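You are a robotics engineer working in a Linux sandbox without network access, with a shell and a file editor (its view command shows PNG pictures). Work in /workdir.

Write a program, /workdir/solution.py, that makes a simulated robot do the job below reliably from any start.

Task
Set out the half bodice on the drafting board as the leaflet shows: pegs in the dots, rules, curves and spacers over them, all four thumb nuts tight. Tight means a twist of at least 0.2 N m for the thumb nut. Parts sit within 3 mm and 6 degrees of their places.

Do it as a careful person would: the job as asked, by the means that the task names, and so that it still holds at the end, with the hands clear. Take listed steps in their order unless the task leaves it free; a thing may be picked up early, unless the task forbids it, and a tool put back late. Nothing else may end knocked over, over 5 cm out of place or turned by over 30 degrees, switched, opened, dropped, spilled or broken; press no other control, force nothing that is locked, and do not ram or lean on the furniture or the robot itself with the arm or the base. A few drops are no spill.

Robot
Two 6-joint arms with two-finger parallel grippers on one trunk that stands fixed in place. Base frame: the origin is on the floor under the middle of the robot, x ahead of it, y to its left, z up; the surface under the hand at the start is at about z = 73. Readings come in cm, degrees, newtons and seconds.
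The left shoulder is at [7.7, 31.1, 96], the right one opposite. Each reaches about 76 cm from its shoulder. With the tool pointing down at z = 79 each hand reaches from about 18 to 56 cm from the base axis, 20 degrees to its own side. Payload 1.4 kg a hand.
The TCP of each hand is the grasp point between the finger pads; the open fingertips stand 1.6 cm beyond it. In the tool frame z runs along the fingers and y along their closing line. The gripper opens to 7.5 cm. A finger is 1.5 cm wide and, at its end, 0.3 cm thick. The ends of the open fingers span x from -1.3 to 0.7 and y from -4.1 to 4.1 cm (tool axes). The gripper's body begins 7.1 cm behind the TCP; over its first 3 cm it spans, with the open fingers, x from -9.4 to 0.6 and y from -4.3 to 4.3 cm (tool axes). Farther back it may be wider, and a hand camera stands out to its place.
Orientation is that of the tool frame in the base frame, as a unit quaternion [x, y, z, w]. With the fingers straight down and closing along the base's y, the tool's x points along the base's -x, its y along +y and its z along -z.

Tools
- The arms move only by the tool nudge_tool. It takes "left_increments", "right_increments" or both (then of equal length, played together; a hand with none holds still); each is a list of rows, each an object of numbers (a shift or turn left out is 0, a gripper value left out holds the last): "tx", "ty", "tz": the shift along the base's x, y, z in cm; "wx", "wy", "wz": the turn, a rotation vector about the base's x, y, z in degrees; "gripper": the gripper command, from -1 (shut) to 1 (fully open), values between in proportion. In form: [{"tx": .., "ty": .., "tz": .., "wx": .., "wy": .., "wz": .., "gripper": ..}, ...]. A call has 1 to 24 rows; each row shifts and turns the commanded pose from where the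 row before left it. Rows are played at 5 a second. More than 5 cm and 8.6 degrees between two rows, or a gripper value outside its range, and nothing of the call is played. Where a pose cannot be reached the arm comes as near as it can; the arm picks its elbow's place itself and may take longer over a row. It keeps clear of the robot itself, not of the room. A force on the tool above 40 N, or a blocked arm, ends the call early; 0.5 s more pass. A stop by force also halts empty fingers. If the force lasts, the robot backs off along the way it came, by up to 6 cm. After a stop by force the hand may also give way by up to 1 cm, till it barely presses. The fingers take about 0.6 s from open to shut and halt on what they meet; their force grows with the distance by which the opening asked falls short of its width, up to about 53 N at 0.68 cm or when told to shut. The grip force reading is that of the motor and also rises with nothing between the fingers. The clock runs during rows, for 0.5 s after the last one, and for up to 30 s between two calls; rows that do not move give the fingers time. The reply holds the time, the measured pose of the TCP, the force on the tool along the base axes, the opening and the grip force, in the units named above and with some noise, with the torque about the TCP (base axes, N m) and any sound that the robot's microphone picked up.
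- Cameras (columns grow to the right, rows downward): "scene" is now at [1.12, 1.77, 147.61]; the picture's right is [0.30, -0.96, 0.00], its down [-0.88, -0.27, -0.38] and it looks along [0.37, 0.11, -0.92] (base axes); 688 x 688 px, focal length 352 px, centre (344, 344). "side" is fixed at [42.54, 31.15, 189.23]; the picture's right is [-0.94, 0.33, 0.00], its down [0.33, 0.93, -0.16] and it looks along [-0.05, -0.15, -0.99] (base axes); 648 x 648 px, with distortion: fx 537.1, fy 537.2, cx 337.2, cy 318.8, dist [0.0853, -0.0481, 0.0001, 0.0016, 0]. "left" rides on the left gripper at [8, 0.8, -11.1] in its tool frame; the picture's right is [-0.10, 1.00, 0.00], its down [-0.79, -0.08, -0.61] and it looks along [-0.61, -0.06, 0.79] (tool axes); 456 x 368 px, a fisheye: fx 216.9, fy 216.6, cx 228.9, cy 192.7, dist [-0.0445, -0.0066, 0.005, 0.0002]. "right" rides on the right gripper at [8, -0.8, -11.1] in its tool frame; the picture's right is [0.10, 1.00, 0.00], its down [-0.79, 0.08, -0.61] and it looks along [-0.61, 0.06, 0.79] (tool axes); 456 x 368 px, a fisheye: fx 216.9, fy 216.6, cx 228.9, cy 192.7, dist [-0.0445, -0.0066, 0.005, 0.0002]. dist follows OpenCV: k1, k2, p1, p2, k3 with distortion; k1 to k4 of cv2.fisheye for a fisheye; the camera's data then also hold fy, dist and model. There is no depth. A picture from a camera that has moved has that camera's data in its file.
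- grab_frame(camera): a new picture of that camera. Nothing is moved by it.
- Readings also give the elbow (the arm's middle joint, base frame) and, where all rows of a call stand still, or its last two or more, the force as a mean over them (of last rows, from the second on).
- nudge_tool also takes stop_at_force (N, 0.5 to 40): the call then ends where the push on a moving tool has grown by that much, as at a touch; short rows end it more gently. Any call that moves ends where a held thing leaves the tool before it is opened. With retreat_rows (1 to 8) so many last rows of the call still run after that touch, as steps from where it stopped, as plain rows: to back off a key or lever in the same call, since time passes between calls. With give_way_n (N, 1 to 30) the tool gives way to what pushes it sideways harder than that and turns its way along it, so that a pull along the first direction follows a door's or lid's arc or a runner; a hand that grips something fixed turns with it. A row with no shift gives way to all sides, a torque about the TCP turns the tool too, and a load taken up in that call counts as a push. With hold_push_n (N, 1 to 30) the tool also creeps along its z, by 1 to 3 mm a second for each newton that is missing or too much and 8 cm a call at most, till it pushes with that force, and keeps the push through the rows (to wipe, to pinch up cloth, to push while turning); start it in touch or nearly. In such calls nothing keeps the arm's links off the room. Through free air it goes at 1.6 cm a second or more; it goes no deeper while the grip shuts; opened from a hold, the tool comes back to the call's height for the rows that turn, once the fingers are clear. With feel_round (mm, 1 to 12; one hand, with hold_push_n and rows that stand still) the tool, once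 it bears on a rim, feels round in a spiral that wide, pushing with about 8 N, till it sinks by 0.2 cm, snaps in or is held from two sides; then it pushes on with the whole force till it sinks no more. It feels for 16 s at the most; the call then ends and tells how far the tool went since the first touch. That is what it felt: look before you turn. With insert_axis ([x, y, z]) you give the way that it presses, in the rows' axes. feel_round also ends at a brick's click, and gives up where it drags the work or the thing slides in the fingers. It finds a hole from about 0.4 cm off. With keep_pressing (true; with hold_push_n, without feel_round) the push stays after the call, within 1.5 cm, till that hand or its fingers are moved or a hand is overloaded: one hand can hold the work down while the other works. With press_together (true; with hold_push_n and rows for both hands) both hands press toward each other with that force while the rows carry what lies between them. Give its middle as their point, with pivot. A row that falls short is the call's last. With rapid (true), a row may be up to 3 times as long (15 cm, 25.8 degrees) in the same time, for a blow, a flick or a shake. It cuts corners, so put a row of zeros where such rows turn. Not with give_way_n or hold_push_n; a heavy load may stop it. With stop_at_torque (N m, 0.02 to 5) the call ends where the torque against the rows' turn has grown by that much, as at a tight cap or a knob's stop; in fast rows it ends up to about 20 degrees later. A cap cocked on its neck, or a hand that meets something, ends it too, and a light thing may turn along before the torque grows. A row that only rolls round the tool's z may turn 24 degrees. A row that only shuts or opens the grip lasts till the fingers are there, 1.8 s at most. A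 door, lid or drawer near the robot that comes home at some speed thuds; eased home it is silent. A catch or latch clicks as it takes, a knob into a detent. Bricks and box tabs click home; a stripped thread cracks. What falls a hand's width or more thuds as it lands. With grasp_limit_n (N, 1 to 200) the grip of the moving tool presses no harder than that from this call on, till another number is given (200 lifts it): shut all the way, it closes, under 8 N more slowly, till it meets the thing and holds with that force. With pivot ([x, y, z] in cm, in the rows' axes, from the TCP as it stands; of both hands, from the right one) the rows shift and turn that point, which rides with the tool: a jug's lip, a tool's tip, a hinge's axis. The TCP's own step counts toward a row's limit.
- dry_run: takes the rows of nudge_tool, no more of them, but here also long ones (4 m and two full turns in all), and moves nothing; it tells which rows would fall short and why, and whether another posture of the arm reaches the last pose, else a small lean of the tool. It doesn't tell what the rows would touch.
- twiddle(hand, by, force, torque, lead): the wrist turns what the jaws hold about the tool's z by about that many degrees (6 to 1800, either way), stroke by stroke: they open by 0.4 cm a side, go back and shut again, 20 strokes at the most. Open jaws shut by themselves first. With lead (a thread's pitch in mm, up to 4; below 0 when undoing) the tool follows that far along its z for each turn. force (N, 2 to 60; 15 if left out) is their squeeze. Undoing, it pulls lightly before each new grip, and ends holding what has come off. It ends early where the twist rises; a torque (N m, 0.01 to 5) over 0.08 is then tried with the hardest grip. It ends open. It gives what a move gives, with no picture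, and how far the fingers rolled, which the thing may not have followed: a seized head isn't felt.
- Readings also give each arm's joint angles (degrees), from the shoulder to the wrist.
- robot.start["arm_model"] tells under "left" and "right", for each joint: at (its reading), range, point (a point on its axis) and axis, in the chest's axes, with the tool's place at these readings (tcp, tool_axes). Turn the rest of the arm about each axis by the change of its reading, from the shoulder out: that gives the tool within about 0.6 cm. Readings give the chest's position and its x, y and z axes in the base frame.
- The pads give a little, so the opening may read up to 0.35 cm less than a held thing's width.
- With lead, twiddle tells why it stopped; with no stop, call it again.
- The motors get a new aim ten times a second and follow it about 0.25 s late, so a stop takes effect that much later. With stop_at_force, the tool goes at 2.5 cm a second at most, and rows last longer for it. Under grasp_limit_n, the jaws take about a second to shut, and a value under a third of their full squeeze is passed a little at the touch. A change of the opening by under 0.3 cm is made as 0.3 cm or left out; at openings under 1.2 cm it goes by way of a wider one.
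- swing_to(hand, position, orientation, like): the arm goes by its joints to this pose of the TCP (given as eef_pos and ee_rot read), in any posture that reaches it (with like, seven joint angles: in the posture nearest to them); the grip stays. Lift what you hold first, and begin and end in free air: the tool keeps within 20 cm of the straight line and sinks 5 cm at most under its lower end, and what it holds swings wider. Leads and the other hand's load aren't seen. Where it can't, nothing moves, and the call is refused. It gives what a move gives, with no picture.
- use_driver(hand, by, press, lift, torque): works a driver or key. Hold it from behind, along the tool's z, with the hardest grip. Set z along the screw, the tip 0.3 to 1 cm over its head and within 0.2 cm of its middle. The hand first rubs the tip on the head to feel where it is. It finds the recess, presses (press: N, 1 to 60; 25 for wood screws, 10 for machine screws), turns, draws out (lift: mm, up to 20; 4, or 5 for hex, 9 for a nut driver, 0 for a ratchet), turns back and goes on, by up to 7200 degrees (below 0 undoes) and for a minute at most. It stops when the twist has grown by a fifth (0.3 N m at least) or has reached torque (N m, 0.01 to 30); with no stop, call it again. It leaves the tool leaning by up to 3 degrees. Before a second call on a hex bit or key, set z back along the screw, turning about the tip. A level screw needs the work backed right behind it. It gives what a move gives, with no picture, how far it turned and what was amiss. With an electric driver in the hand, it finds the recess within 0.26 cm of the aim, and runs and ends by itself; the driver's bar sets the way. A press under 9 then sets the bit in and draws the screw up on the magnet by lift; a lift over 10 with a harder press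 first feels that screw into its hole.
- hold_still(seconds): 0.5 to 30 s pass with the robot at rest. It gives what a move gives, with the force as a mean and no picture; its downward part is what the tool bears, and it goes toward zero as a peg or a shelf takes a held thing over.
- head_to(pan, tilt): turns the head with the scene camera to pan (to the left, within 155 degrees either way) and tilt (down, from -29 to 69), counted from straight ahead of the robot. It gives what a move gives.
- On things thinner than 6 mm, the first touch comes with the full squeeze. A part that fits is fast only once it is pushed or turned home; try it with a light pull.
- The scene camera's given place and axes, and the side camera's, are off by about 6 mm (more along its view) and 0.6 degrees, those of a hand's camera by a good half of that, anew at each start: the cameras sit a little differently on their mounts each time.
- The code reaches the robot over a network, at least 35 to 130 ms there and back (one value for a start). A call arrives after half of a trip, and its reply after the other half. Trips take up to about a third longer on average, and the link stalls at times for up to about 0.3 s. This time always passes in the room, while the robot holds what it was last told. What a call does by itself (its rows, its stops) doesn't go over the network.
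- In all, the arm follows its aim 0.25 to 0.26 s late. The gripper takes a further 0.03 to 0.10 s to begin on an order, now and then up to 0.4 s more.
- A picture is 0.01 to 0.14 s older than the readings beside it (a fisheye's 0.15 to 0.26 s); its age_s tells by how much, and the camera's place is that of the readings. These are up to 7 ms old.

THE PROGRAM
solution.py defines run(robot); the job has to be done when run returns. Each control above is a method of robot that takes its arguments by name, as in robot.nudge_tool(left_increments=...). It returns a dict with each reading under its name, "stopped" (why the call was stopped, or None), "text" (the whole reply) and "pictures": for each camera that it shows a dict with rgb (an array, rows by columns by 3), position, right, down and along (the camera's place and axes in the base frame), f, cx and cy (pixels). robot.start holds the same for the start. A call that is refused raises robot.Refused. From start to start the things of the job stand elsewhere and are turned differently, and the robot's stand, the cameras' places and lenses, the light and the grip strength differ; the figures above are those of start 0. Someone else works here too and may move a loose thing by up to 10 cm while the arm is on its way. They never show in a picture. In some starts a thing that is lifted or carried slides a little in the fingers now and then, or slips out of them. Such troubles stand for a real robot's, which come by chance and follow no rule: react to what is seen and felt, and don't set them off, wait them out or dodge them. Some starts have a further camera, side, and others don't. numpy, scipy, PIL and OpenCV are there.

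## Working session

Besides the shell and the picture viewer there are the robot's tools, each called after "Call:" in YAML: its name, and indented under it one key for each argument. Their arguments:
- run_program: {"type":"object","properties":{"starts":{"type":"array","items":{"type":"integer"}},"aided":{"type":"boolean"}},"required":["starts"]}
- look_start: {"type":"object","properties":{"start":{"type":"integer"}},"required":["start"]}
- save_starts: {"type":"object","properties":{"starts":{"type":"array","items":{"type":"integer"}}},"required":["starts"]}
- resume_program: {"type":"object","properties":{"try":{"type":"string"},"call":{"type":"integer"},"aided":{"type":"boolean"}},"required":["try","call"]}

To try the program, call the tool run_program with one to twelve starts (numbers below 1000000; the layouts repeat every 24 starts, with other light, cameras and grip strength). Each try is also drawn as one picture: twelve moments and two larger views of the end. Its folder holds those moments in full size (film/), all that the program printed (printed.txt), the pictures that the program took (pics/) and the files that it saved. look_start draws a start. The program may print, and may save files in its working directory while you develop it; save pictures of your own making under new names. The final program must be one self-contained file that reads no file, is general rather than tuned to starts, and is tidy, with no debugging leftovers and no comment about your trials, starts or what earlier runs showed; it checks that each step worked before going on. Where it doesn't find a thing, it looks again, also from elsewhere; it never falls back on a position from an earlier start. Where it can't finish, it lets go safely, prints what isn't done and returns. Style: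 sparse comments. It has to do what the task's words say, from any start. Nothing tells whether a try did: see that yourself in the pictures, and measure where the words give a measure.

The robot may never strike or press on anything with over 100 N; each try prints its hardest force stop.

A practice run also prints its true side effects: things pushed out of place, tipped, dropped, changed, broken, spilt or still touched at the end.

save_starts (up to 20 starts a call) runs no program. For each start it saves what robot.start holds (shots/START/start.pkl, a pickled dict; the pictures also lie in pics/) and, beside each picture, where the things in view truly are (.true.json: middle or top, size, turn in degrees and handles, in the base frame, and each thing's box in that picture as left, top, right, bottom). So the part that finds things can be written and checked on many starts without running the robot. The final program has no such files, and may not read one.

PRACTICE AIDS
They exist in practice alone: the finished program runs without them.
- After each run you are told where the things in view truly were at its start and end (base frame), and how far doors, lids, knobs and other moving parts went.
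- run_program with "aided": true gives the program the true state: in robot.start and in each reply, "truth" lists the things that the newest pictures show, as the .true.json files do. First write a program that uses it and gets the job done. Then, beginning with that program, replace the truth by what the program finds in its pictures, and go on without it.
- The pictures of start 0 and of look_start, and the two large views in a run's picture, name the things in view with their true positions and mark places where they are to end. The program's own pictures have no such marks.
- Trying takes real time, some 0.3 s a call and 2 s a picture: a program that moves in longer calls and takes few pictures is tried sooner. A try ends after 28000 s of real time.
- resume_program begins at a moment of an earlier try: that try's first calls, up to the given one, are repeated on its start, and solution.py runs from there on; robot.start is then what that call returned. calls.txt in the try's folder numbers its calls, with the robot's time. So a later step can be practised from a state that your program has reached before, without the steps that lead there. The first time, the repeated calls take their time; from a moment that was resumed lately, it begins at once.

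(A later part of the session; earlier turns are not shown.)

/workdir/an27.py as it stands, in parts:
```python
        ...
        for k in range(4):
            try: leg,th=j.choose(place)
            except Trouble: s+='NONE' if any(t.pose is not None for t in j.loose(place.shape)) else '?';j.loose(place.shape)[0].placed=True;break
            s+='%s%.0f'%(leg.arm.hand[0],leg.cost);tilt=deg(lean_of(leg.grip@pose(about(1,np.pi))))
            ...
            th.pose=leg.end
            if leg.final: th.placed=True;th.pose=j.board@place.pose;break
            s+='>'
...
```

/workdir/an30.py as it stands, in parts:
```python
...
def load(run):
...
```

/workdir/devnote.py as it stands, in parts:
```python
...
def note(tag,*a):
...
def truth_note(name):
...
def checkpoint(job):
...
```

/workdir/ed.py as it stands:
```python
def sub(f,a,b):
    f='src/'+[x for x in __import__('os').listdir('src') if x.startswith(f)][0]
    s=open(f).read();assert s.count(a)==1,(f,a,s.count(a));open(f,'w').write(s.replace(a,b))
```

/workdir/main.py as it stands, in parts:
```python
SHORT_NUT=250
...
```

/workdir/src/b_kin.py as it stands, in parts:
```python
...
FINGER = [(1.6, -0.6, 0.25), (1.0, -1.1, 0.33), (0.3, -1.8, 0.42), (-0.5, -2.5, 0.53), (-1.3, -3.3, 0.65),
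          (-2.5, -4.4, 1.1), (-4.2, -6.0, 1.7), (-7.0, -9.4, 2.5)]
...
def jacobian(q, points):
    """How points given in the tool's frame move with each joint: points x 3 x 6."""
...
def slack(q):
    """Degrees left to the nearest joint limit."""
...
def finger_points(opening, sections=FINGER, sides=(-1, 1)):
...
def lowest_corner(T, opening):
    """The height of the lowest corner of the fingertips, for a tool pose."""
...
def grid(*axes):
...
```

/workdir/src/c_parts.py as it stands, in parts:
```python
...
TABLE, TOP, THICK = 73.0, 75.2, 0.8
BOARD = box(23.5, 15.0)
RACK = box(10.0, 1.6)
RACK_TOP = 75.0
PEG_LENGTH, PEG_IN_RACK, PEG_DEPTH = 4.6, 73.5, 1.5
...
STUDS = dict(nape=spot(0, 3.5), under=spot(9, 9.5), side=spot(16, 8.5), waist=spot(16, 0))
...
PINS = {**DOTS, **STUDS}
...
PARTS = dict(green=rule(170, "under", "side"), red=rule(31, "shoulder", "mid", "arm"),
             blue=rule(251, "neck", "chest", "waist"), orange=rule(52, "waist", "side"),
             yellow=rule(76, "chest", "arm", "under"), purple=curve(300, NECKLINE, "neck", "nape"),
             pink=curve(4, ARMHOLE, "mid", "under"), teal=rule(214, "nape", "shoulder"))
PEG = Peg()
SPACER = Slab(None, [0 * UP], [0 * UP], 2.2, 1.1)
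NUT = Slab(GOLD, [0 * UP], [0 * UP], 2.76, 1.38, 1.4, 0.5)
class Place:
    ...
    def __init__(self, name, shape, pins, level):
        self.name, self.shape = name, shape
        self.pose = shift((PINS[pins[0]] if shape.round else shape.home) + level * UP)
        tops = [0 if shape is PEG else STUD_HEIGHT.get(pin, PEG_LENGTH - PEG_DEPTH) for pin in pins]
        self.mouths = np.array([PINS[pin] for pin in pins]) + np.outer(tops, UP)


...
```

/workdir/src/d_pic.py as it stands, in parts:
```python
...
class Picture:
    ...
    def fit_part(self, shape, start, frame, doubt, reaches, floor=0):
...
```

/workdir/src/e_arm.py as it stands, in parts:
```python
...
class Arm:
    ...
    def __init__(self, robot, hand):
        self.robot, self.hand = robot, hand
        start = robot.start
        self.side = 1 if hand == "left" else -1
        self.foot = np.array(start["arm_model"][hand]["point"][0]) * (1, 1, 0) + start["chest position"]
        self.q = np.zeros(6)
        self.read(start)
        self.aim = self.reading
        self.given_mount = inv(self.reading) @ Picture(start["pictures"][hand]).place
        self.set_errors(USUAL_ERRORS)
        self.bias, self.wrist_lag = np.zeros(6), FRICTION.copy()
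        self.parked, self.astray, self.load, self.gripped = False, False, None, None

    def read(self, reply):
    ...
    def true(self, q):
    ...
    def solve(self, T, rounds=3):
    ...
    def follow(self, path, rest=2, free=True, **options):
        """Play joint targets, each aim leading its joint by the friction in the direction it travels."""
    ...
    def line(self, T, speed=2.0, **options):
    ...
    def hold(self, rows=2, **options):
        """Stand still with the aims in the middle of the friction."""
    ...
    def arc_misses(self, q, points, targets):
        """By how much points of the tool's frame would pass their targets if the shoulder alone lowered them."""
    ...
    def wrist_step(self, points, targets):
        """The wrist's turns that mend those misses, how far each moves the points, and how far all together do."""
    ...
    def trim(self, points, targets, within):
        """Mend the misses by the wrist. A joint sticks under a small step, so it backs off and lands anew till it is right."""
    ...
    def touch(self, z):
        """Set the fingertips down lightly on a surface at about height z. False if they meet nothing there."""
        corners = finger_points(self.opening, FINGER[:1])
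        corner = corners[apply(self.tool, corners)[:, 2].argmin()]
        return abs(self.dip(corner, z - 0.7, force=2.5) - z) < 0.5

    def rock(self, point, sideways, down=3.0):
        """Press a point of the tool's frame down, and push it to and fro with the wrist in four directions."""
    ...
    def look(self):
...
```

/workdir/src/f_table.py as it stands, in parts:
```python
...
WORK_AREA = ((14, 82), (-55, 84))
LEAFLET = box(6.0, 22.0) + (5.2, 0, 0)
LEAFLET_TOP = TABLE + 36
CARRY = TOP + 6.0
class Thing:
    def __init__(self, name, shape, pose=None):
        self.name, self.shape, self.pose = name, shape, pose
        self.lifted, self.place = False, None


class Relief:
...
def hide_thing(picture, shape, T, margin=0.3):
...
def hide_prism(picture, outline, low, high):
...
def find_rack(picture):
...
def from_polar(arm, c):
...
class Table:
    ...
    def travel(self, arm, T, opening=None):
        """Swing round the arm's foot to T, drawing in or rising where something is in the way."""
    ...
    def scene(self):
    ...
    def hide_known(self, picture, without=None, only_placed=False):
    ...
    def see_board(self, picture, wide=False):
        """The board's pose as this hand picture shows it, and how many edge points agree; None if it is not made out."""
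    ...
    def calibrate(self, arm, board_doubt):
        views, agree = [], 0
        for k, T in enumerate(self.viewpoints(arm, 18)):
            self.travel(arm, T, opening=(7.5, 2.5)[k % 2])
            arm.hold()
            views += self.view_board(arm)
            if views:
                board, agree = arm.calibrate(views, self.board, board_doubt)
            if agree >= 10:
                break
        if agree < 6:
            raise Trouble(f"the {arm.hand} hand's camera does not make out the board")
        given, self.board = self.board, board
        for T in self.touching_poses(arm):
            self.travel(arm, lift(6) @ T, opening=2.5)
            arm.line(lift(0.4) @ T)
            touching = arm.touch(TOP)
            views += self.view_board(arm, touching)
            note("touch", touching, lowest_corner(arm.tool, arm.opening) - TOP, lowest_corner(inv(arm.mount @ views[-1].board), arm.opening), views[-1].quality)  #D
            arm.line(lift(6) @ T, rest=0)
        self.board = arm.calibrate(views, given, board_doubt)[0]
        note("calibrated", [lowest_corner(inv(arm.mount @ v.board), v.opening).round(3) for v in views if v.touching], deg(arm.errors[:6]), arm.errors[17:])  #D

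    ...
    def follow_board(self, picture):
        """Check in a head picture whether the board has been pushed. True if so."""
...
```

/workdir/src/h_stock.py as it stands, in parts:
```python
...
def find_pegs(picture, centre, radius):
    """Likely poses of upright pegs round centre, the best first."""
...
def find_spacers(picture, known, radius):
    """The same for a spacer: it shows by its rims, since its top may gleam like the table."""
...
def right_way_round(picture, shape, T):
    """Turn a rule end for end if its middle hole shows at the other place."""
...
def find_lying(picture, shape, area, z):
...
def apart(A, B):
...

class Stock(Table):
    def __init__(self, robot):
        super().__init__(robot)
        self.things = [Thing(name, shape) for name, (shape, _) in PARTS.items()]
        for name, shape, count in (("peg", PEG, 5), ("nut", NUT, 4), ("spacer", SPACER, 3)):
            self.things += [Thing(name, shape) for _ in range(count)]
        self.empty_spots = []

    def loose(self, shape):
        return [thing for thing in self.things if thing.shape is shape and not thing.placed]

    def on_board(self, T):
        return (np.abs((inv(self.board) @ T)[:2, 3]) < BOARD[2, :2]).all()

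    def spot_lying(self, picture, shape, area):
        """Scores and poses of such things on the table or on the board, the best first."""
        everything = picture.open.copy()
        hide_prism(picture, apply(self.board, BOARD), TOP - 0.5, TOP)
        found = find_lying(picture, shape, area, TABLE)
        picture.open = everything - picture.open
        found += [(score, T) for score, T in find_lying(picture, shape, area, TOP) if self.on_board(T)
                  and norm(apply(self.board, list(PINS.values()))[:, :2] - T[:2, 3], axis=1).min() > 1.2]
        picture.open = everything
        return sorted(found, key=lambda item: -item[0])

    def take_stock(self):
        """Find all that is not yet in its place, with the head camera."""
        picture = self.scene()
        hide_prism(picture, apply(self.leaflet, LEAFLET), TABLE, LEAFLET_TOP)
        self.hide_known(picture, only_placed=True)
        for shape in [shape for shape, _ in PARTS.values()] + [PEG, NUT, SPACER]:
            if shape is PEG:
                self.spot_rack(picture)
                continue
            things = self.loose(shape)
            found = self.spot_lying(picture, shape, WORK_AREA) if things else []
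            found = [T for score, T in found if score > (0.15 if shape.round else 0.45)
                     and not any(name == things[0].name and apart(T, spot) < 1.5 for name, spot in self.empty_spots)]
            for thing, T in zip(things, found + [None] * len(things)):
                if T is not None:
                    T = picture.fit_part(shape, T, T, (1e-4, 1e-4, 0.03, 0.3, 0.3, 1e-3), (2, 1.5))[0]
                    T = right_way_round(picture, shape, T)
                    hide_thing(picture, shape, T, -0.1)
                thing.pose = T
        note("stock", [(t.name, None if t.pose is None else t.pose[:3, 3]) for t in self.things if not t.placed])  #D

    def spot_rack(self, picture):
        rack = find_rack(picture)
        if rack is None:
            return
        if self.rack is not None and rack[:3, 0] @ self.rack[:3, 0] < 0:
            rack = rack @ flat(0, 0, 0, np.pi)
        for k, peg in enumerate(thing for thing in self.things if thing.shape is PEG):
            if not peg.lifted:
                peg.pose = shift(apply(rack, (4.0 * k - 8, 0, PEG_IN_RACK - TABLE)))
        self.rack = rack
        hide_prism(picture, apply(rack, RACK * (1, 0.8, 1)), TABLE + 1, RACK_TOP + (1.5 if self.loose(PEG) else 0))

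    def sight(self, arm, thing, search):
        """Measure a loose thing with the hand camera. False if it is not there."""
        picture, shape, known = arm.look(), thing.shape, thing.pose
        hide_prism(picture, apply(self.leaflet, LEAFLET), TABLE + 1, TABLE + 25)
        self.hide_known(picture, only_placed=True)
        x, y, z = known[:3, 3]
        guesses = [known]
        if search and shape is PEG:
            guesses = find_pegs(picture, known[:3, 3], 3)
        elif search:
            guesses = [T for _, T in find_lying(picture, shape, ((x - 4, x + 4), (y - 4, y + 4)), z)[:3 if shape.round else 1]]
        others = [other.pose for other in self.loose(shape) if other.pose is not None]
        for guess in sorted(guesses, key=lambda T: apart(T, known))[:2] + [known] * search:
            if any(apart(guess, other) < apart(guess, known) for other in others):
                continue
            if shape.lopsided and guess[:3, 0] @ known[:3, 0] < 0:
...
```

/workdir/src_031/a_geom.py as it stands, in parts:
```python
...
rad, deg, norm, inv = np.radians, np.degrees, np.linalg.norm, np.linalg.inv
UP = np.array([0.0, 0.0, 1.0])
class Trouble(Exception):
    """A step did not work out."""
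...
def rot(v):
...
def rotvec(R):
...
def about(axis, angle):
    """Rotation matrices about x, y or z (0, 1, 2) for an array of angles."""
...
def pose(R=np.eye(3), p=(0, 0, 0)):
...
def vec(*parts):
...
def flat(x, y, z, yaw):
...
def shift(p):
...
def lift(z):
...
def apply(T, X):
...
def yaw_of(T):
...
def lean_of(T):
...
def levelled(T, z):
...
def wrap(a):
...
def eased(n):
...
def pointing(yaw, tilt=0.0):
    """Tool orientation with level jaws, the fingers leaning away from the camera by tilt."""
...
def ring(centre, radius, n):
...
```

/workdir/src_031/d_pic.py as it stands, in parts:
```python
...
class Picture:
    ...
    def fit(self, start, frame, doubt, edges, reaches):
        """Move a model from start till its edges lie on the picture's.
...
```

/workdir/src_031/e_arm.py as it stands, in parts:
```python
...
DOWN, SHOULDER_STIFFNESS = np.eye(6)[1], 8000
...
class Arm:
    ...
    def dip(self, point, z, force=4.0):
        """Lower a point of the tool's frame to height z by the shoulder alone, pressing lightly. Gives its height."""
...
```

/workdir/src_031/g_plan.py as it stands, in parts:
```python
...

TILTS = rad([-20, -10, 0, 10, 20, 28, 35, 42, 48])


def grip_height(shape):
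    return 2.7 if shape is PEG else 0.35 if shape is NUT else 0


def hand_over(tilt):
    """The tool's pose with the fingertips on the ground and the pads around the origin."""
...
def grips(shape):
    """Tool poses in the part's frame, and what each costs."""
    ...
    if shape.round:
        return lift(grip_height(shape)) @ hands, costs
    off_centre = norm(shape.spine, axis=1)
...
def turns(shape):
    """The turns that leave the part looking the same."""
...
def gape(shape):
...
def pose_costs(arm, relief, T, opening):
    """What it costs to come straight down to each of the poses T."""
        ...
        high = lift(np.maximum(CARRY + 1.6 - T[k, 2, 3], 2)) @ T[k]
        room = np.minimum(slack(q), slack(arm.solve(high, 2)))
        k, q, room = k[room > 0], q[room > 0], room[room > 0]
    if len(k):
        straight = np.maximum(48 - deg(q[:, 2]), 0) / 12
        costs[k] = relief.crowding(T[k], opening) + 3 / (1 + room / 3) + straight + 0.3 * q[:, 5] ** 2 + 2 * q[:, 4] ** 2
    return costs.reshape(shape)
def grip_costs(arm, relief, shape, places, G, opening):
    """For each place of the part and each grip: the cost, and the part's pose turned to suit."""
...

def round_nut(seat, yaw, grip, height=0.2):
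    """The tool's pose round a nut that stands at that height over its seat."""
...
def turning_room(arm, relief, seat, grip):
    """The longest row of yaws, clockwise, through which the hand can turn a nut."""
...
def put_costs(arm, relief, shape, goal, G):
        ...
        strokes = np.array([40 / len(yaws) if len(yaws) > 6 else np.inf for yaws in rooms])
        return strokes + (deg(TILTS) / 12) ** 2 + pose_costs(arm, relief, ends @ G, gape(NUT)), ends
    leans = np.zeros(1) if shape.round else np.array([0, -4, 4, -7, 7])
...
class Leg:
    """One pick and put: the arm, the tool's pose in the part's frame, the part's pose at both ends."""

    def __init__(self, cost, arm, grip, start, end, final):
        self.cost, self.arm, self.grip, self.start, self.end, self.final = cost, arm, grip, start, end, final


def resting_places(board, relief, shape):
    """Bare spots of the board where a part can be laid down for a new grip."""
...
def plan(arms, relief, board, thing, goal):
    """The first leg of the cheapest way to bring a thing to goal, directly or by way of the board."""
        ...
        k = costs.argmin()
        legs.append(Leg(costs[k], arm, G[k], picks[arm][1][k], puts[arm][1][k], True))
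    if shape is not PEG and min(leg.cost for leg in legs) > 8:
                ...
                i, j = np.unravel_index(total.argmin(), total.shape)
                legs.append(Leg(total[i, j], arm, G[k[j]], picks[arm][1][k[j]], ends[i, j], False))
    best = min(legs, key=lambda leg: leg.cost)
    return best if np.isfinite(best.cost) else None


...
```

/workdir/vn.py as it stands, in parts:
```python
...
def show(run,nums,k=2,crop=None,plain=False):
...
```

```bash
cd /workdir && cat > /tmp/e1.py <<'EOF'
from ed import sub
# ---- g_plan
sub('g','''def grip_height(shape):
    return 2.7 if shape is PEG else 0.35 if shape is NUT else 0


def hand_over''','''def hand_over''')
sub('g','''        return lift(grip_height(shape)) @ hands, costs''','''        return lift(RACK_TOP - PEG_IN_RACK if shape is PEG else 0) @ hands, costs''')
sub('g','''        room = np.minimum(slack(q), slack(arm.solve(high, 2)))
        k, q, room = k[room > 0], q[room > 0], room[room > 0]
    if len(k):
        straight = np.maximum(48 - deg(q[:, 2]), 0) / 12
''','''        over = arm.solve(high, 2)
        room, straight = np.minimum(slack(q), slack(over)), np.maximum(56 - deg(np.minimum(q, over)[:, 2]), 0) / 8
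        k, q, room, straight = (a[room > 0] for a in (k, q, room, straight))
    if len(k):
''')
sub('g','def round_nut(seat, yaw, grip, height=0.2):','def round_nut(seat, yaw, grip, height=NUT_HOLD):')
sub('g','TILTS = rad([-20, -10, 0, 10, 20, 28, 35, 42, 48])\n','TILTS = rad([-20, -10, 0, 10, 20, 28, 35, 42, 48])\nNUT_HOLD = 0.55\n')
sub('g','strokes + (deg(TILTS) / 12) ** 2 +','strokes + (deg(TILTS) / 8) ** 2 +')
sub('g','''    """One pick and put: the arm, the tool's pose in the part's frame, the part's pose at both ends."""

    def __init__(self, cost, arm, grip, start, end, final):
        self.cost, self.arm, self.grip, self.start, self.end, self.final = cost, arm, grip, start, end, final
''','''    """One move of a part: the arm, the tool's pose in the part's frame, the part's pose at both ends.

    It seats the part, lays it down for a new grip ("relay") or drags it with a fingertip to where it can be gripped.
    """

    def __init__(self, kind, cost, arm, grip, start, end):
        self.kind, self.cost, self.arm, self.grip, self.start, self.end = kind, cost, arm, grip, start, end
''')
sub('g','Leg(costs[k], arm, G[k], picks[arm][1][k], puts[arm][1][k], True)','Leg("seat", costs[k], arm, G[k], picks[arm][1][k], puts[arm][1][k])')
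sub('g','Leg(total[i, j], arm, G[k[j]], picks[arm][1][k[j]], ends[i, j], False)','Leg("relay", total[i, j], arm, G[k[j]], picks[arm][1][k[j]], ends[i, j])')
sub('g','''    best = min(legs, key=lambda leg: leg.cost)
    return best if np.isfinite(best.cost) else None
''','''    best, ease = min(legs, key=lambda leg: leg.cost), min((own + picks[arm][0]).min() for arm in arms)
    if shape is not PEG and (ease > 9 or np.isinf(best.cost)):
        drag = min(drags(arms, relief, thing), key=lambda leg: leg.cost, default=best)
        if drag.cost < ease + 3 or np.isinf(best.cost):
            best, drag.cost = drag, drag.cost + 20
    return best if np.isfinite(best.cost) else None


def drags(arms, relief, thing):
    """Ways to drag a thing over free ground, with the shut fingers' lowest corner on its top."""
    shape, start = thing.shape, thing.pose
    ways = np.concatenate([ring(0, length, 16)[0] for length in (3, 6, 9)])
    swept = apply(shift(np.linspace(0.2, 1, 9)[:, None, None] * ways) @ start, shape.outline[::2])
    ways = ways[relief.depth(swept, 1).max(0) < 0.1]
    if not len(ways):
        return
    G, own = grips(shape)
    k = np.argsort(own)[:40]
    onward = np.min([own[k] + grip_costs(arm, relief, shape, shift(ways) @ start, G[k], gape(shape))[0] for arm in arms], (0, 2))
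    best = np.argsort(onward + 0.1 * norm(ways, axis=1))[:12]
    ways, onward = ways[best], onward[best]
    yaw, lean, spin = rad(grid(np.arange(-90, 91, 15), (15, 25, 35, 43, 50, 56), np.arange(-75, 76, 25))).T
    top = apply(start, shape.spine[norm(shape.spine, axis=1).argmin()] + shape.height * UP)
    for arm in arms:
        R = pointing(np.arctan2(*(top - arm.foot)[1::-1]) + yaw, lean) @ about(2, spin)
        corners = apply(pose(R), finger_points(0, FINGER[:1]))
        weights = np.exp(-20 * corners[..., 2:])
        T = pose(R, top - (weights * corners).sum(1) / weights.sum(1))
        costs = pose_costs(arm, relief, T, 0) + (deg(lean) / 50) ** 2
        k = np.argsort(costs)[:30]
        on_the_way = pose_costs(arm, relief, shift(np.array([0.3, 0.65, 1])[:, None, None, None] * ways[:, None]) @ T[k], 0)
        total = (costs[k] + on_the_way.mean(0)) / 2 + onward[:, None]
        i, j = np.unravel_index(total.argmin(), total.shape)
        yield Leg("drag", total[i, j], arm, inv(start) @ T[k[j]], start, shift(ways[i]) @ start)
''')
# ---- c_parts
sub('c','''        self.mouths = np.array''','''        self.studs = np.array([pin in STUDS for pin in pins])
        self.mouths = np.array''')
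# ---- e_arm
sub('e','''        """Set the fingertips down lightly on a surface at about height z. False if they meet nothing there."""''','''        """Set the fingertips down lightly on a surface at about height z. Gives how far over z they stop."""''')
sub('e','return abs(self.dip(corner, z - 0.7, force=2.5) - z) < 0.5','return self.dip(corner, z - 0.8, force=2.5) - z')
sub('f','touching = arm.touch(TOP)','touching = abs(arm.touch(TOP)) < 0.55')
# ---- h_stock
s=open('src/h_stock.py').read()
s=s[:s.index('class Stock')]+'''class Stock(Table):
    def __init__(self, robot):
        super().__init__(robot)
        self.things = [Thing(name, shape) for name, (shape, _) in PARTS.items()]
        for name, shape, count in (("peg", PEG, 5), ("nut", NUT, 4), ("spacer", SPACER, 3)):
            self.things += [Thing(name, shape) for _ in range(count)]
        self.letdowns = []

    def loose(self, shape):
        return [thing for thing in self.things if thing.shape is shape and thing.place is None]

    def doubts(self, shape, T):
        """How often such a thing was looked for at T in vain."""
        return sum(sought is shape and apart(T, spot) < 1.5 for sought, spot in self.letdowns)

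    def on_board(self, T):
        return (np.abs((inv(self.board) @ T)[:2, 3]) < BOARD[2, :2]).all()

    def spot_lying(self, picture, shape, area):
        """Poses of such things on the table or on the board, the likeliest first."""
        everything = picture.open.copy()
        hide_prism(picture, apply(self.board, BOARD), TOP - 0.5, TOP)
        found = find_lying(picture, shape, area, TABLE)
        picture.open = everything - picture.open
        found += [(score, T) for score, T in find_lying(picture, shape, area, TOP) if self.on_board(T)
                  and norm(apply(self.board, list(PINS.values()))[:, :2] - T[:2, 3], axis=1).min() > 1.2]
        picture.open = everything
        found = [(score - 0.25 * self.doubts(shape, T), T) for score, T in found if score > (0.15 if shape.round else 0.45)]
        return [T for score, T in sorted(found, key=lambda item: -item[0]) if score > -0.3]

    def locate(self, picture, things, area):
        shape = things[0].shape
        for thing, T in zip(things, self.spot_lying(picture, shape, area)):
            T = picture.fit_part(shape, T, T, (1e-4, 1e-4, 0.03, 0.3, 0.3, 1e-3), (2, 1.5))[0]
            thing.pose = right_way_round(picture, shape, T)
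            hide_thing(picture, shape, T, -0.1)

    def take_stock(self):
        """Find all that is not yet in its place, with the head camera."""
        picture = self.scene()
        self.follow_board(picture)
        hide_prism(picture, apply(self.leaflet, LEAFLET), TABLE, LEAFLET_TOP)
        self.hide_known(picture, only_placed=True)
        for shape in [shape for shape, _ in PARTS.values()] + [PEG, NUT, SPACER]:
            if shape is PEG:
                self.spot_rack(picture)
            elif self.loose(shape):
                for thing in self.loose(shape):
                    thing.pose = None
                self.locate(picture, self.loose(shape), WORK_AREA)
        note("stock", [(t.name, None if t.pose is None else t.pose[:3, 3]) for t in self.things if t.place is None])  #D

    def spot_rack(self, picture):
        rack = find_rack(picture)
        if rack is None:
            return
        if self.rack is not None and rack[:3, 0] @ self.rack[:3, 0] < 0:
            rack = rack @ flat(0, 0, 0, np.pi)
        for k, peg in enumerate(thing for thing in self.things if thing.shape is PEG):
            if not peg.lifted:
                peg.pose = shift(apply(rack, (4.0 * k - 8, 0, PEG_IN_RACK - TABLE)))
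        self.rack = rack
        hide_prism(picture, apply(rack, RACK * (1, 0.8, 1)), TABLE + 1, RACK_TOP + (1.5 if self.loose(PEG) else 0))

    def hunt(self, shape):
        """Go over the table with the hand cameras for a thing that the head camera does not show."""
        lost = [thing for thing in self.loose(shape) if thing.pose is None][:1]
        for arm in self.arms if lost and shape is not PEG else ():
            for heading, reach in grid((-35, -5, 25, 55), (30, 46)):
                T = from_polar(arm, (reach, arm.side * rad(heading), 91, 0, rad(5), 0))
                if np.isinf(pose_costs(arm, self.relief(), T, 7.5)):
                    continue
                self.travel(arm, T, 7.5)
                arm.hold()
                picture = arm.look()
                hide_prism(picture, apply(self.leaflet, LEAFLET), TABLE, TABLE + 18)
                self.hide_known(picture)
                self.locate(picture, lost, [(c - 16, c + 16) for c in T[:2, 3]])
                if lost[0].pose is not None:
                    return

    def sight(self, arm, thing, search):
        """Measure a loose thing with the hand camera. False if it does not show."""
        picture, shape, known = arm.look(), thing.shape, thing.pose
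        self.hide_known(picture, only_placed=True)
        x, y, z = known[:3, 3]
        guesses = [known]
        if search and shape is PEG:
            guesses = find_pegs(picture, known[:3, 3], 3)
        elif search and shape is SPACER:
            guesses = find_spacers(picture, known, 3)[:3]
        elif search:
            guesses = [T for _, T in find_lying(picture, shape, ((x - 4, x + 4), (y - 4, y + 4)), z)[:3 if shape.round else 1]]
        others = [other.pose for other in self.loose(shape) if other.pose is not None]
        doubt = (rad(0.2), rad(0.2), 1e-4 if shape.round else 0.04, 0.4, 0.4, 0.03)
        floor = z + (1.7 if shape is PEG else -0.1)
        for guess in sorted(guesses, key=lambda T: apart(T, known))[:2] + [known] * search:
            if any(apart(guess, other) < apart(guess, known) for other in others):
                continue
            if shape.lopsided and guess[:3, 0] @ known[:3, 0] < 0:
                guess = guess @ flat(0, 0, 0, np.pi)
            T, share, count = picture.fit_part(shape, guess, guess @ lift(shape.height), doubt, (6, 4, 2.5, 1.5), floor)
            note("sight", picture, thing, T, share, count, "moved", (T[:2, 3] - known[:2, 3]) * 10, deg(wrap(yaw_of(T) - yaw_of(known))))  #D
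            if share > (0.3 if shape is PEG else 0.36 if shape is SPACER else 0.45) and count >= 7:
                thing.pose = right_way_round(picture, shape, levelled(T, z))
                return True
        return False
'''
open('src/h_stock.py','w').write(s)
EOF
python3 /tmp/e1.py
cat > src/i_hands.py <<'EOF'
# ---------------------------------------------------------------- taking and putting

PAD = np.array([[0.0, 0.0, 1.2]])
SLIDES = [(0, 0), (0.4, 0), (-0.4, 0), (0.8, 0), (-0.8, 0), (0, 3), (0, -3), (0, 6), (0, -6)]
PECKS = vec((0, 0, 1, -1, 0, 0, 2, -2), (0, 0, 0, 0, 0.8, -0.8, 0, 0), 0) * 0.12


def gripped(grip, start, tool):
    """A part's pose in the tool's frame once the jaws have squared it up between them."""
    off = shift(-PAD[0]) @ inv(start @ grip) @ tool @ shift(PAD[0])
    kept = pose(about(1, rotvec(off[:3, :3])[1]), off[:3, 3] * (1, 0, 1))
    return inv(grip @ shift(PAD[0]) @ kept @ shift(-PAD[0]))


def turned_like(shape, T, model):
    """T, turned as near to model as the part's symmetry allows."""
    if shape.round:
        return flat(*T[:3, 3], yaw_of(model))
    turned = T @ turns(shape)
    return turned[np.abs(wrap(yaw_of(turned) - yaw_of(model))).argmin()]


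def holding(arm, shape):
    return abs(arm.opening - shape.width + 0.12) < 0.35


class Hands(Stock):
    def approach(self, leg, thing):
        """Bring the fingertips just over a thing, by sight. Gives its pose; None if it lies otherwise than planned."""
        arm, shape = leg.arm, thing.shape
        opening = 0 if leg.kind == "drag" else gape(shape)
        tips = lowest_corner(leg.grip, opening)
        self.travel(arm, lift(max(CARRY - leg.start[2, 3] - tips, shape.height - tips + 2.5)) @ leg.start @ leg.grip, opening)
        arm.hold()
        if not self.sight(arm, thing, True):
            self.letdowns.append((shape, thing.pose))
            raise Trouble(f"the {thing.name} is not where it was")
        for attempt in range(5):
            start = turned_like(shape, thing.pose, leg.start)
            if (apart(start, leg.start) > 1.5 or abs(wrap(yaw_of(start) - yaw_of(leg.start))) > rad(10)
                    or slack(arm.solve(start @ leg.grip)) < -2):
                self.rise(arm)
                return None
            T = lift(shape.height - tips + 0.8) @ start @ leg.grip
            if attempt == 4 or attempt and norm((apply(T, PAD) - apply(arm.tool, PAD))[:, :2]) < 0.25:
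                return start
            if attempt:
                arm.line(lift(2) @ T, rest=0)
            arm.line(T, rest=3)
            self.sight(arm, thing, False)

    def take(self, leg, thing, start):
        """Grip a thing, with the fingertips down on what it stands on, and lift it."""
        arm, shape = leg.arm, thing.shape
        T = start @ leg.grip
        ground = lowest_corner(T, gape(shape))
        arm.line(T, speed=1.0, rest=1, free=False)
        grounded = shape is not PEG or not thing.lifted
        over = arm.touch(ground) if grounded else 0
        if over > 0.6:
            raise Trouble(f"the fingers came down on something beside the {thing.name}")
        arm.hold(5, opening=0)
        note("grip", thing.name, "over", over, "off", (apply(arm.tool, PAD) - apply(T, PAD))[0] * 10, "width", arm.opening)  #D
        if not holding(arm, shape):
            raise Trouble(f"the fingers did not close on the {thing.name}")
        settled = lift(grounded * (ground - lowest_corner(arm.tool, arm.opening))) @ arm.tool
        arm.gripped = gripped(leg.grip, start, settled)
        arm.load, arm.origin = (thing, arm.gripped), settled @ arm.gripped
        thing.lifted = True
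        if shape is PEG:
            arm.line(lift(2.2) @ arm.tool, speed=0.7, rest=0, free=False)
        self.rise(arm)

    def drag(self, leg, thing, start):
        arm, way = leg.arm, (leg.end - leg.start)[:3, 3]
        T = start @ leg.grip
        arm.line(T, speed=0.6, rest=1, free=False)
        over = arm.touch(lowest_corner(T, 0))
        note("drag", over, way, (arm.tool - T)[:3, 3] * 10)  #D
        arm.line(shift(way - 0.8 * UP) @ arm.tool, speed=0.6, rest=1, free=False)
        note("dragged", (arm.tool - T)[:3, 3] - way, arm.reply[arm.hand + "_ft_force"])  #D
        thing.pose = shift(way) @ start
        self.rise(arm)
        arm.hold()
        if not self.sight(arm, thing, True):
            raise Trouble(f"the {thing.name} did not come along")

    def rise(self, arm):
        T = arm.tool
        lowest = apply(T, PAD)[0, 2] - 0.5 if arm.load is None else (T @ arm.load[1])[2, 3]
        if lowest < CARRY - 0.5:
            arm.line(lift(CARRY - lowest) @ T, rest=0)

    def let_go(self, arm, opening):
        arm.hold(4, opening=opening)
        arm.load = None
        self.rise(arm)

    def see_load(self, arm, picture):
        """Measure how the load sits in the fingers; it may have slid or tipped between the pads."""
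        thing, tool, fingers = arm.load[0], arm.tool, picture.open
        shape = thing.shape
        if shape is PEG:
            picture.open = picture.whole
        frame = pose(about(2, yaw_of(tool)), apply(tool, PAD)[0])
        doubt = (rad(0.4), rad(1.2), 1e-4 if shape.round else rad(0.7), 0.2, 0.1, 0.04)
        fits = []
        for slide, tip in SLIDES:
            start = frame @ pose(about(1, rad(tip)), (slide, 0, 0)) @ inv(frame) @ tool @ arm.gripped
            T, share, count = picture.fit_part(shape, start, frame, doubt, (3, 2, 1.5))
            fits.append(((0.75 if shape.round else 0.9) * count - 3 if fits else count, share, T))
            if fits[0][1] > 0.92:
                break
        best = max(fits, key=lambda fit: fit[0])
        _, share, T = best
        note("held", picture, thing, T, share, best[0], [k for k, f in enumerate(fits) if f is best], "moved", (inv(frame) @ T @ inv(tool @ arm.gripped) @ frame)[:3, 3] * 10, deg(rotvec((inv(frame) @ T @ inv(tool @ arm.gripped) @ frame)[:3, :3])))  #D
        if share > (0.36 if shape is SPACER else 0.45):
            arm.load = thing, inv(tool) @ T
            if best is not fits[0]:
                arm.gripped = arm.load[1]
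        picture.open = fingers

    def inspect(self, arm):
        """From one picture: how the load sits in the fingers, and where the board is."""
        thing = arm.load[0]
        if not holding(arm, thing.shape):
            raise Trouble(f"the {thing.name} slipped out of the fingers")
        picture = arm.look()
        self.see_load(arm, picture)
        hide_thing(picture, thing.shape, arm.tool @ arm.load[1])
        self.hide_known(picture, thing)
        board, count = self.see_board(picture)
        note("board", picture, None, board, *picture.quality[:2], "moved", None if board is None else (board[:3, 3] - self.board[:3, 3]) * 10)  #D
        return self.board if board is None else board

    def carry_over(self, arm, T):
        self.travel(arm, lift(max(CARRY - T[2, 3], 3)) @ T @ inv(arm.load[1]))
        arm.hold()
        return self.inspect(arm)

    def lay_down(self, arm, end):
        thing = arm.load[0]
        self.carry_over(arm, end)
        arm.line(lift(2.0 if thing.shape is PEG else 1.0) @ end @ inv(arm.load[1]))
        self.push_down(arm, end)
        thing.pose = levelled(arm.tool @ arm.load[1], end[2, 3])
        self.let_go(arm, gape(thing.shape))

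    def line_up(self, arm, board, entry, mouths):
        """Bring the load's holes right over the mouths, by sight. Gives the board's pose as last seen."""
        shape = arm.load[0].shape
        gap = 0.5 + 0.022 * norm(mouths[-1] - mouths[0])
        for attempt in range(7):
            points, targets = apply(arm.load[1], shape.holes), apply(board, mouths)
            step, _, miss = arm.wrist_step(points, targets)
            over = (apply(arm.tool, points) - targets)[:, 2].min()
            note("aim", "step", deg(step), "miss", miss * 10, "over", over)  #D
            if not 0.5 * gap < over < gap + 0.7 or np.abs(step).max() > rad(1.5):
                q = arm.solve(board @ entry @ inv(arm.load[1]))
                hover = arm.true(q + DOWN * gap / jacobian(q, points)[:, 2, 1].mean())
                if over < gap + 1.5:
                    arm.line(lift(2) @ hover, rest=0)
                arm.line(hover, rest=3)
            elif miss < 0.07 or attempt == 6:
                break
            else:
                arm.trim(points, targets, 0.04)
            board = self.inspect(arm)
        return board

    def seat(self, leg, thing, place):
        """Bring the held thing's holes onto the pins, or a peg's tip into its hole."""
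        arm, shape = leg.arm, thing.shape
        end = inv(self.board) @ leg.end
        order = norm((apply(end, shape.holes)[:, None] - place.mouths)[..., :2], axis=2).argmin(1)
        mouths = place.mouths[order] - 0.05 * UP
        span = mouths[-1] - mouths[0]
        entry = pose(rot(np.cross(span, UP) * span[2] / (span @ span + 1e-9)) @ end[:3, :3])
        entry[:3, 3] = (mouths - apply(entry, shape.holes))[[0, -1]].mean(0)
        board = self.carry_over(arm, leg.end)
        for peck in PECKS @ about(2, yaw_of(leg.end @ leg.grip) - yaw_of(board)).T:
            board = self.line_up(arm, board, shift(peck) @ entry, mouths + peck)
            points, targets = apply(arm.load[1], shape.holes), apply(board, mouths)
            z = targets[:, 2].mean()
            depth = z - arm.dip(points.mean(0), z - 0.55)
            shallowest = (targets - apply(arm.tool, points))[:, 2].min()
            note("dip", depth, shallowest, arm.arc_misses(arm.q, points, targets).ravel() * 10, arm.reply[arm.hand + "_ft_force"])  #D
            if shape is NUT and depth > 0.07 and self.catch_thread(arm, board @ end, z):
                return board @ end
            if shape is not NUT and depth > 0.25 and self.push_home(arm, board @ end, z, shape.holes[place.studs[order]]):
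                return board @ end
            arm.look(); note("MISSED", thing.name); truth_note(thing.name)  #D
            height = apply(arm.tool, points)[:, 2].mean()
            if z - height < 0.55:
                arm.gripped = inv(arm.tool) @ lift(0.7 * np.clip(shallowest - 0.08, -0.4, 0.4)) @ arm.tool @ arm.gripped
            arm.line(lift(z + 3 - height) @ arm.tool, rest=2)
            board = self.inspect(arm)
        raise Trouble(f"the {thing.name} does not go on")

    def push_down(self, arm, goal):
        """Lower the load to goal in short steps. Gives how far over it the load stops."""
        held = arm.load[1]
        left = (arm.tool @ held)[2, 3] - goal[2, 3]
        for _ in range(8):
            arm.line(lift(max(left - 1.1, -0.5)) @ goal @ inv(held), speed=0.6, rest=1, free=False)
            before, left = left, (arm.tool @ held)[2, 3] - goal[2, 3]
            note("down", left, (inv(goal) @ arm.tool @ held)[:2, 3] * 10, deg(rotvec((inv(goal) @ arm.tool @ held)[:3, :3])), arm.reply[arm.hand + "_ft_force"])  #D
            if left > before - 0.15 or left < 0.05:
                break
        return left

    def push_home(self, arm, goal, z, on_studs):
        """Push the load down from the mouths at height z. A hole may catch on a stud's ledge and has to be rocked off it."""
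        left, held = self.push_down(arm, goal), arm.load[1]
        if arm.load[0].shape is PEG:
            return left < 0.6
        for force in (4, 6, 7) if len(on_studs) and goal[2, 3] + left < z - 0.55 else ():
            arm.look(); truth_note(arm.load[0].name)  #D
            for point in apply(held, on_studs):
                arm.rock(point, force)
            note("rocked", force, (arm.tool @ held)[2, 3] - goal[2, 3], (inv(goal) @ arm.tool @ held)[:2, 3] * 10)  #D
            left = self.push_down(arm, goal)
            if left < 0.2:
                break
        return left < 0.3 and apart(arm.tool @ held, goal) < 0.5

    def catch_thread(self, arm, seat, stud_top):
        """Turn the held nut with a light push. True if it has sunk onto its stud."""
        held = arm.load[1]
        yaws = turning_room(arm, self.relief(arm.load[0]), seat, inv(held))
        height = stud_top - seat[2, 3]
        wind(arm, seat, inv(held), yaws[-1] if len(yaws) else nut_yaw(arm, seat) - 0.5, (height - 0.5, height - 0.8), free=False)
        sunk = stud_top - (arm.tool @ held)[2, 3]
        note("thread", sunk, (inv(seat) @ arm.tool @ held)[:2, 3] * 10, arm.reply[arm.hand + "_ft_force"], arm.reply[arm.hand + "_moment"])  #D
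        return sunk > 0.35 and apart(arm.tool @ held, seat) < 0.5

    def run_down(self, thing):
        """Screw a nut down, stroke by stroke, and tighten it."""
        relief, seat, (G, own) = self.relief(thing), thing.pose, grips(NUT)
        options = [(arm, grip, turning_room(arm, relief, seat, grip), cost + 0.7 * arm.parked)
                   for arm in self.arms for grip, cost in zip(G, own)]
        arm, grip, yaws, _ = min(options, key=lambda option: option[3] + 80 / (len(option[2]) + 0.01))
        if len(yaws) < 5:
            raise Trouble("there is no room to turn the nut")
        yaws = yaws[thing.spared:max(len(yaws) - thing.spared, thing.spared + 4)]
        note("strokes", arm.hand, deg(lean_of(grip @ pose(about(1, np.pi)))), deg(yaws[0] - yaws[-1]), deg(arm.solve(round_nut(seat, yaws[[0, -1]], grip))).round().tolist())  #D
        if apart(arm.tool @ inv(grip), seat) > 0.5 or abs(arm.tool[2, 2] - grip[2, 2]) > 0.01 or not holding(arm, NUT):
            self.clear_hands()
            self.travel(arm, round_nut(seat, yaws[0], grip, 4.5), gape(NUT))
            arm.line(round_nut(seat, yaws[0], grip))
        snug, begun = False, thing.turned
        while thing.turned < begun + rad(3000):
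            if not wind(arm, seat, grip, yaws[0], rapid=True, free=thing.turned < rad(500), regrip=gape(NUT)):
                thing.spared += 2
                raise Trouble("the hand could not swing round the nut")
            note("back", (arm.tool @ inv(grip))[:3, 3] - seat[:3, 3], arm.opening)  #D
            if not holding(arm, NUT):
                thing.place = None
                raise Trouble("the nut is not on its stud")
            if snug and tighten(arm, seat, grip) or thing.turned > rad(SHORT_NUT):
                thing.tight = True
                return arm
            brisk = thing.turned + yaws[0] - yaws[-1] < rad(1850)
            snug = not wind(arm, seat, grip, yaws[-1], rapid=brisk, rest=0, free=False, stop_at_torque=0.25)
            thing.turned += yaws[0] - nut_yaw(arm, seat)
            note("cw", deg(thing.turned), (arm.tool @ inv(grip))[:3, 3] - seat[:3, 3], arm.opening, arm.reply[arm.hand + "_ft_force"], arm.reply[arm.hand + "_moment"])  #D
        raise Trouble("the nut does not get tight")

    def set_aside(self, arm):
        """Lay the load on the bare board, or else back where it came from."""
        thing, held = arm.load
        relief = self.relief(thing)
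        self.rise(arm)
        costs, ends = grip_costs(arm, relief, thing.shape, resting_places(self.board, relief, thing.shape), inv(held)[None], gape(thing.shape))
        self.lay_down(arm, ends[costs.argmin(), 0] if np.isfinite(costs).any() else arm.origin)

    def clear_hands(self):
        for arm in self.arms:
            if arm.load is not None and holding(arm, arm.load[0].shape):
                self.set_aside(arm)
            elif not arm.parked:
                self.let_go(arm, arm.opening + 1 if arm.opening > 0.4 else 0)


def nut_yaw(arm, seat):
    x, y = seat[:2, 3] - arm.foot[:2]
    return np.arctan2(y, x) + wrap(yaw_of(arm.tool) + np.pi - np.arctan2(y, x))


def wind(arm, seat, grip, yaw, heights=(NUT_HOLD, NUT_HOLD), rapid=False, rest=1, **options):
    """Swing the hand round a stud."""
    start = nut_yaw(arm, seat)
    n = int(abs(deg(yaw - start)) / (14 if rapid else 7.5)) + 2
    t = (np.arange(1, n + 1) / n + eased(n)) / 2 if rapid else np.linspace(0.04, 1, n)
    path = round_nut(seat, start + t * (yaw - start), grip, np.interp(t, (0, 1), heights))
    return arm.follow(arm.solve(path), rest, rapid=rapid, **options)


def tighten(arm, seat, grip):
    """Turn on in small steps till the wrist feels twice the twist that is asked for, on top of its own friction."""
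    start, twists = nut_yaw(arm, seat), []
    for step in rad(np.arange(2, 30, 2)):
        arm.follow([arm.solve(round_nut(seat, start - step, grip))], free=False)
        twists.append(arm.reply[arm.hand + "_moment"][2])
        if min(twists[-2:]) > 0.5 and len(twists) > 1:
            break
    note("tighten", twists)  #D
    return max(twists) > 0.42


EOF
cat > src/j_job.py <<'EOF'
# ---------------------------------------------------------------- the job

class Job(Hands):
    def choose(self, place):
        """The thing that is easiest to bring to a place, and the first leg of its way."""
        options = [(plan(self.arms, self.relief(thing), self.board, thing, self.board @ place.pose), thing)
                   for thing in self.loose(place.shape) if thing.pose is not None]
        options = [(leg, thing) for leg, thing in options if leg is not None]
        return min(options, key=lambda o: o[0].cost + 6 * self.doubts(place.shape, o[1].pose), default=(None, None))

    def bring(self, place):
        """Take one leg toward filling a place. Gives the arm that filled it, if one did."""
        leg, thing = self.choose(place)
        if leg is None:
            self.hunt(place.shape)
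            leg, thing = self.choose(place)
        if leg is None:
            raise Trouble(f"nothing for {place.name} is in sight and in reach")
        arm = leg.arm
        note("PLAN", place.name, arm.hand, leg.kind, leg.cost, "tilt", deg(lean_of(leg.grip @ pose(about(1, np.pi)))), deg(arm.solve(leg.start @ leg.grip)).round(), deg(arm.solve(leg.end @ leg.grip)).round())  #D
        start = self.approach(leg, thing)
        if start is None:
            return None
        if leg.kind == "drag":
            return self.drag(leg, thing, start)
        self.take(leg, thing, start)
        if leg.kind == "relay":
            return self.lay_down(arm, leg.end)
        self.seat(leg, thing, place)
        thing.place, thing.pose, arm.load = place, self.board @ place.pose, None
        return arm

    def confirm(self, arm, thing):
        """Let go, and look whether the thing lies in its place."""
        shape = thing.shape
        self.let_go(arm, shape.width + 0.8)
        for _ in range(2):
            arm.hold()
            picture = arm.look()
            fingers = picture.open.copy()
            self.hide_known(picture)
            board = self.see_board(picture)[0]
            goal = (self.board if board is None else board) @ thing.place.pose
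            picture.open = fingers
            doubt = (rad(1), rad(1), 1e-4 if shape.round else rad(1), 0.2, 0.2, 0.2)
            T, share, count = picture.fit_part(shape, goal, goal, doubt, (4, 2.5, 1.5), TOP)
            note("confirm", picture, thing, T, share, count, board is not None, (inv(goal) @ T)[:3, 3] * 10, deg(rotvec((inv(goal) @ T)[:3, :3])))  #D
            truth_note(thing.name)  #D
            if share > 0.3 or thing.tight:
                return
            arm.line(lift(4) @ arm.tool)
        thing.place = None
        raise Trouble(f"the {thing.name} does not lie in its place")

    def set_out(self, place):
        for _ in range(14):
            checkpoint(self)  #D
            try:
                there = [thing for thing in self.things if thing.place is place]
                arm = None if there else self.bring(place)
                for thing in self.things:
                    if thing.place is place:
                        return self.confirm(self.run_down(thing) if place.shape is NUT else arm, thing)
            except (Trouble, self.robot.Refused) as trouble:
                note("TROUBLE", trouble)  #D
                self.clear_hands()
                self.take_stock()
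        raise Trouble(f"{place.name} is not in place")
EOF
python3 - <<'EOF'
from ed import sub
sub('f','''        self.lifted, self.place = False, None
''','''        self.lifted, self.place = False, None
        self.turned, self.spared, self.tight = 0.0, 0, False
''')
sub('e','self.parked, self.astray, self.load, self.gripped = False, False, None, None','self.parked = self.astray = False\n        self.load = self.gripped = self.origin = None')
s=open('an27.py').read()
s=s.replace("""            try: leg,th=j.choose(place)
            except Trouble: s+='NONE' if any(t.pose is not None for t in j.loose(place.shape)) else '?';j.loose(place.shape)[0].placed=True;break""","""            leg,th=j.choose(place)
            if leg is None: s+='NONE' if any(t.pose is not None for t in j.loose(place.shape)) else '?';j.loose(place.shape)[0].place=place;break""")
s=s.replace("if leg.final: th.placed=True;","if leg.kind=='seat': th.place=place;").replace("s+='>'","s+='>' if leg.kind=='relay' else '~%.0f~'%apart(leg.start,leg.end)")
open('an27.py','w').write(s)
EOF
(python3 an27.py 0 2 3 4 5 6 7 8 9 10 11 > /tmp/p1.txt 2>&1 & python3 an27.py 1 12 13 14 15 16 17 18 19 20 21 22 23 > /tmp/p2.txt 2>&1; wait); cat /tmp/p1.txt /tmp/p2.txt
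```

```text
0 1s peg:l1 peg:l1 peg:l1 peg:l2 peg:l2 gre:l10L7 red:l2 blu:l1 spa:l6t28 spa:r8t28>l1 spa:? ora:l2 yel:l1 pur:r12t20>l1 pin:r4t20 tea:r7>l1 thu:? thu:? thu:? thu:?
2 0s peg:l2t20 peg:l2t20 peg:l3t20 peg:l5 peg:? gre:r1 red:l2 blu:l1 spa:l3t20 spa:l4t28 spa:l7t35 ora:l2 yel:l1 pur:l8t28 pin:r4t20 tea:r7t20>l1 thu:? thu:? thu:? thu:?
3 1s peg:l1 peg:l1 peg:l2 peg:l1 peg:l1 gre:r5L7 red:l2 blu:l1 spa:l2 spa:l6t28 spa:? ora:l1 yel:l1 pur:r11t20>l1 pin:r1 tea:r6>l1 thu:? thu:? thu:? thu:?
4 1s peg:l2t20 peg:l2t20 peg:l3t20 peg:l2t20 peg:l2t20 gre:r1 red:l2 blu:l2 spa:l4t28 spa:r9t35>l1 spa:? ora:l3t20 yel:l1 pur:r8>l1 pin:r2 tea:r9t28>l1 thu:? thu:? thu:? thu:?
5 1s peg:l4 peg:l4 peg:l5 peg:l7t20 peg:l7t20 gre:l2 red:l2 blu:l1 spa:l4t20 spa:l5t28 spa:? ora:l1 yel:l1 pur:r11t20>l1 pin:r3t20 tea:r7>l1 thu:? thu:? thu:? thu:?
6 1s peg:l2t20 peg:l2t20 peg:l3t20 peg:l2t20 peg:l2t20 gre:r1 red:l2 blu:l1 spa:l2t20 spa:l22t43~9~l3t20 spa:? ora:l2 yel:l1 pur:r9>l2 pin:r3 tea:r7>l1 thu:? thu:? thu:? thu:?
7 1s peg:l2 peg:l2 peg:l2 peg:l2 peg:l3 gre:l1 red:l3 blu:l2 spa:l1 spa:l5t28 spa:? ora:l21t35~9~l1 yel:l1 pur:r10>l1 pin:r6t35 tea:r7>l1 thu:? thu:? thu:? thu:?
8 1s peg:l1 peg:l1 peg:l2 peg:l4 peg:l7t20 gre:l8L7 red:l3 blu:l1 spa:l2 spa:l4t20 spa:? ora:l1 yel:l1 pur:r8>l1 pin:r3t20 tea:r7>l1 thu:? thu:? thu:? thu:?
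9 1s peg:l4t28 peg:l4t28 peg:l4 peg:l6t20 peg:l6t35 gre:r1 red:l2 blu:l1 spa:l2t20 spa:r8t28>l1 spa:? ora:l2 yel:l1 pur:r8>l2 pin:r2 tea:r9t20>l1 thu:? thu:? thu:? thu:?
10 1s peg:l2 peg:l3 peg:l4 peg:l4t20 peg:l5 gre:r5L7 red:l2 blu:l1 spa:l6t35 spa:l21t25~9~l1 spa:? ora:l1 yel:l1 pur:r10>l1 pin:r2 tea:r7>l1 thu:? thu:? thu:? thu:?
11 1s peg:l2t20 peg:l2t20 peg:l3t20 peg:l3t20 peg:l4 gre:r1 red:l2 blu:l1 spa:l3t20 spa:l7t28 spa:? ora:l3t20 yel:l1 pur:l4 pin:r5t28 tea:r7>l1 thu:? thu:? thu:? thu:?
peak MB 206.984375
1 1s peg:l2t20 peg:l4t28 peg:l5t28 peg:l6t35 peg:l8t42 gre:r1 red:l1 blu:l3t20 spa:l4t28 spa:r5t35 spa:? ora:l6t20L4 yel:l1 pur:r9>l2 pin:r1 tea:r7>l1 thu:? thu:? thu:? thu:?
12 1s peg:l1 peg:l1 peg:l1 peg:l1 peg:l1 gre:l2 red:l2 blu:l1 spa:l2t20 spa:l5t20 spa:? ora:l1 yel:l1 pur:r11t20>l1 pin:r3t20 tea:r7>l1 thu:? thu:? thu:? thu:?
13 1s peg:l2t20 peg:l2t20 peg:l3t20 peg:l3t20 peg:l3t20 gre:l1 red:l2 blu:l1 spa:l2t20 spa:l24t35~3~l7t35 spa:? ora:l1 yel:l1 pur:r8>l1 pin:r7t28 tea:r8t20>l1 thu:? thu:? thu:? thu:?
14 1s peg:l1 peg:l1 peg:l1 peg:l1 peg:l1 gre:r1 red:l2 blu:l1 spa:r10t42>l0 spa:l12t42>l1 spa:? ora:l1 yel:l1 pur:r11t20>l1 pin:r3t20 tea:r7>l1 thu:? thu:? thu:? thu:?
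15 1s peg:l4 peg:l7t20 peg:l11t42 peg:l10t42 peg:l9t42 gre:l11L7 red:l2 blu:l1 spa:l2 spa:l21t35~9~l1 spa:? ora:l1 yel:l1 pur:r10t20>l1 pin:r9>l2 tea:r7>l1 thu:? thu:? thu:? thu:?
16 1s peg:l1 peg:l1 peg:l1 peg:l1 peg:l1 gre:r9t20L7 red:l1 blu:l1 spa:l6t35 spa:r6t35 spa:? ora:l3L4 yel:l1 pur:r9>l1 pin:r1 tea:r7>l1 thu:? thu:? thu:? thu:?
17 1s peg:l1 peg:l1 peg:l2 peg:l2 peg:l6 gre:l5L4 red:l2 blu:l1 spa:l4t28 spa:r9t35>l1 spa:? ora:l1 yel:l1 pur:r11t20>l1 pin:r3 tea:r7t20>l1 thu:? thu:? thu:? thu:?
18 1s peg:l1 peg:l1 peg:l1 peg:l1 peg:l1 gre:l7L7 red:l2 blu:l1 spa:l2t20 spa:l12t35 spa:? ora:l3 yel:l1 pur:r11t20>l1 pin:r3t20 tea:r7>l1 thu:? thu:? thu:? thu:?
19 1s peg:l1 peg:l1 peg:l1 peg:l1 peg:l1 gre:l2 red:l2 blu:l1 spa:l2t20 spa:r6>l1 spa:? ora:l2 yel:l1 pur:r9>l1 pin:r3t20 tea:r7>l1 thu:? thu:? thu:? thu:?
20 1s peg:l1 peg:l1 peg:l1 peg:l2 peg:l1 gre:l3L4 red:l2 blu:l1 spa:l4 spa:l23t43~3~l5t28 spa:? ora:l21t25~9~l1 yel:l1 pur:r11t20>l1 pin:r6t28 tea:r8t20>l1 thu:? thu:? thu:? thu:?
21 1s peg:l1 peg:l1 peg:l1 peg:l2 peg:l3 gre:l1 red:l2 blu:l1 spa:l1 spa:l8t20 spa:? ora:l5t28 yel:l1 pur:l6 pin:l8t20 tea:r8t20>l1 thu:? thu:? thu:? thu:?
22 1s peg:l8t42 peg:l8t42 peg:l7t20 peg:l7t20 peg:l9t42 gre:r1 red:l2 blu:l2 spa:l5t28 spa:l11t35 spa:? ora:l2 yel:l1 pur:r8>l2 pin:r28t43~9~r12t35>l2 tea:r7>l1 thu:? thu:? thu:? thu:?
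23 1s peg:l3 peg:l4t28 peg:l4 peg:l5t20 peg:l6 gre:r9>l3L4 red:l3 blu:l1 spa:l2t20 spa:l6t28 spa:? ora:l1 yel:l1 pur:r8>l1 pin:r1 tea:r6>l1 thu:? thu:? thu:? thu:?
peak MB 214.77734375
```

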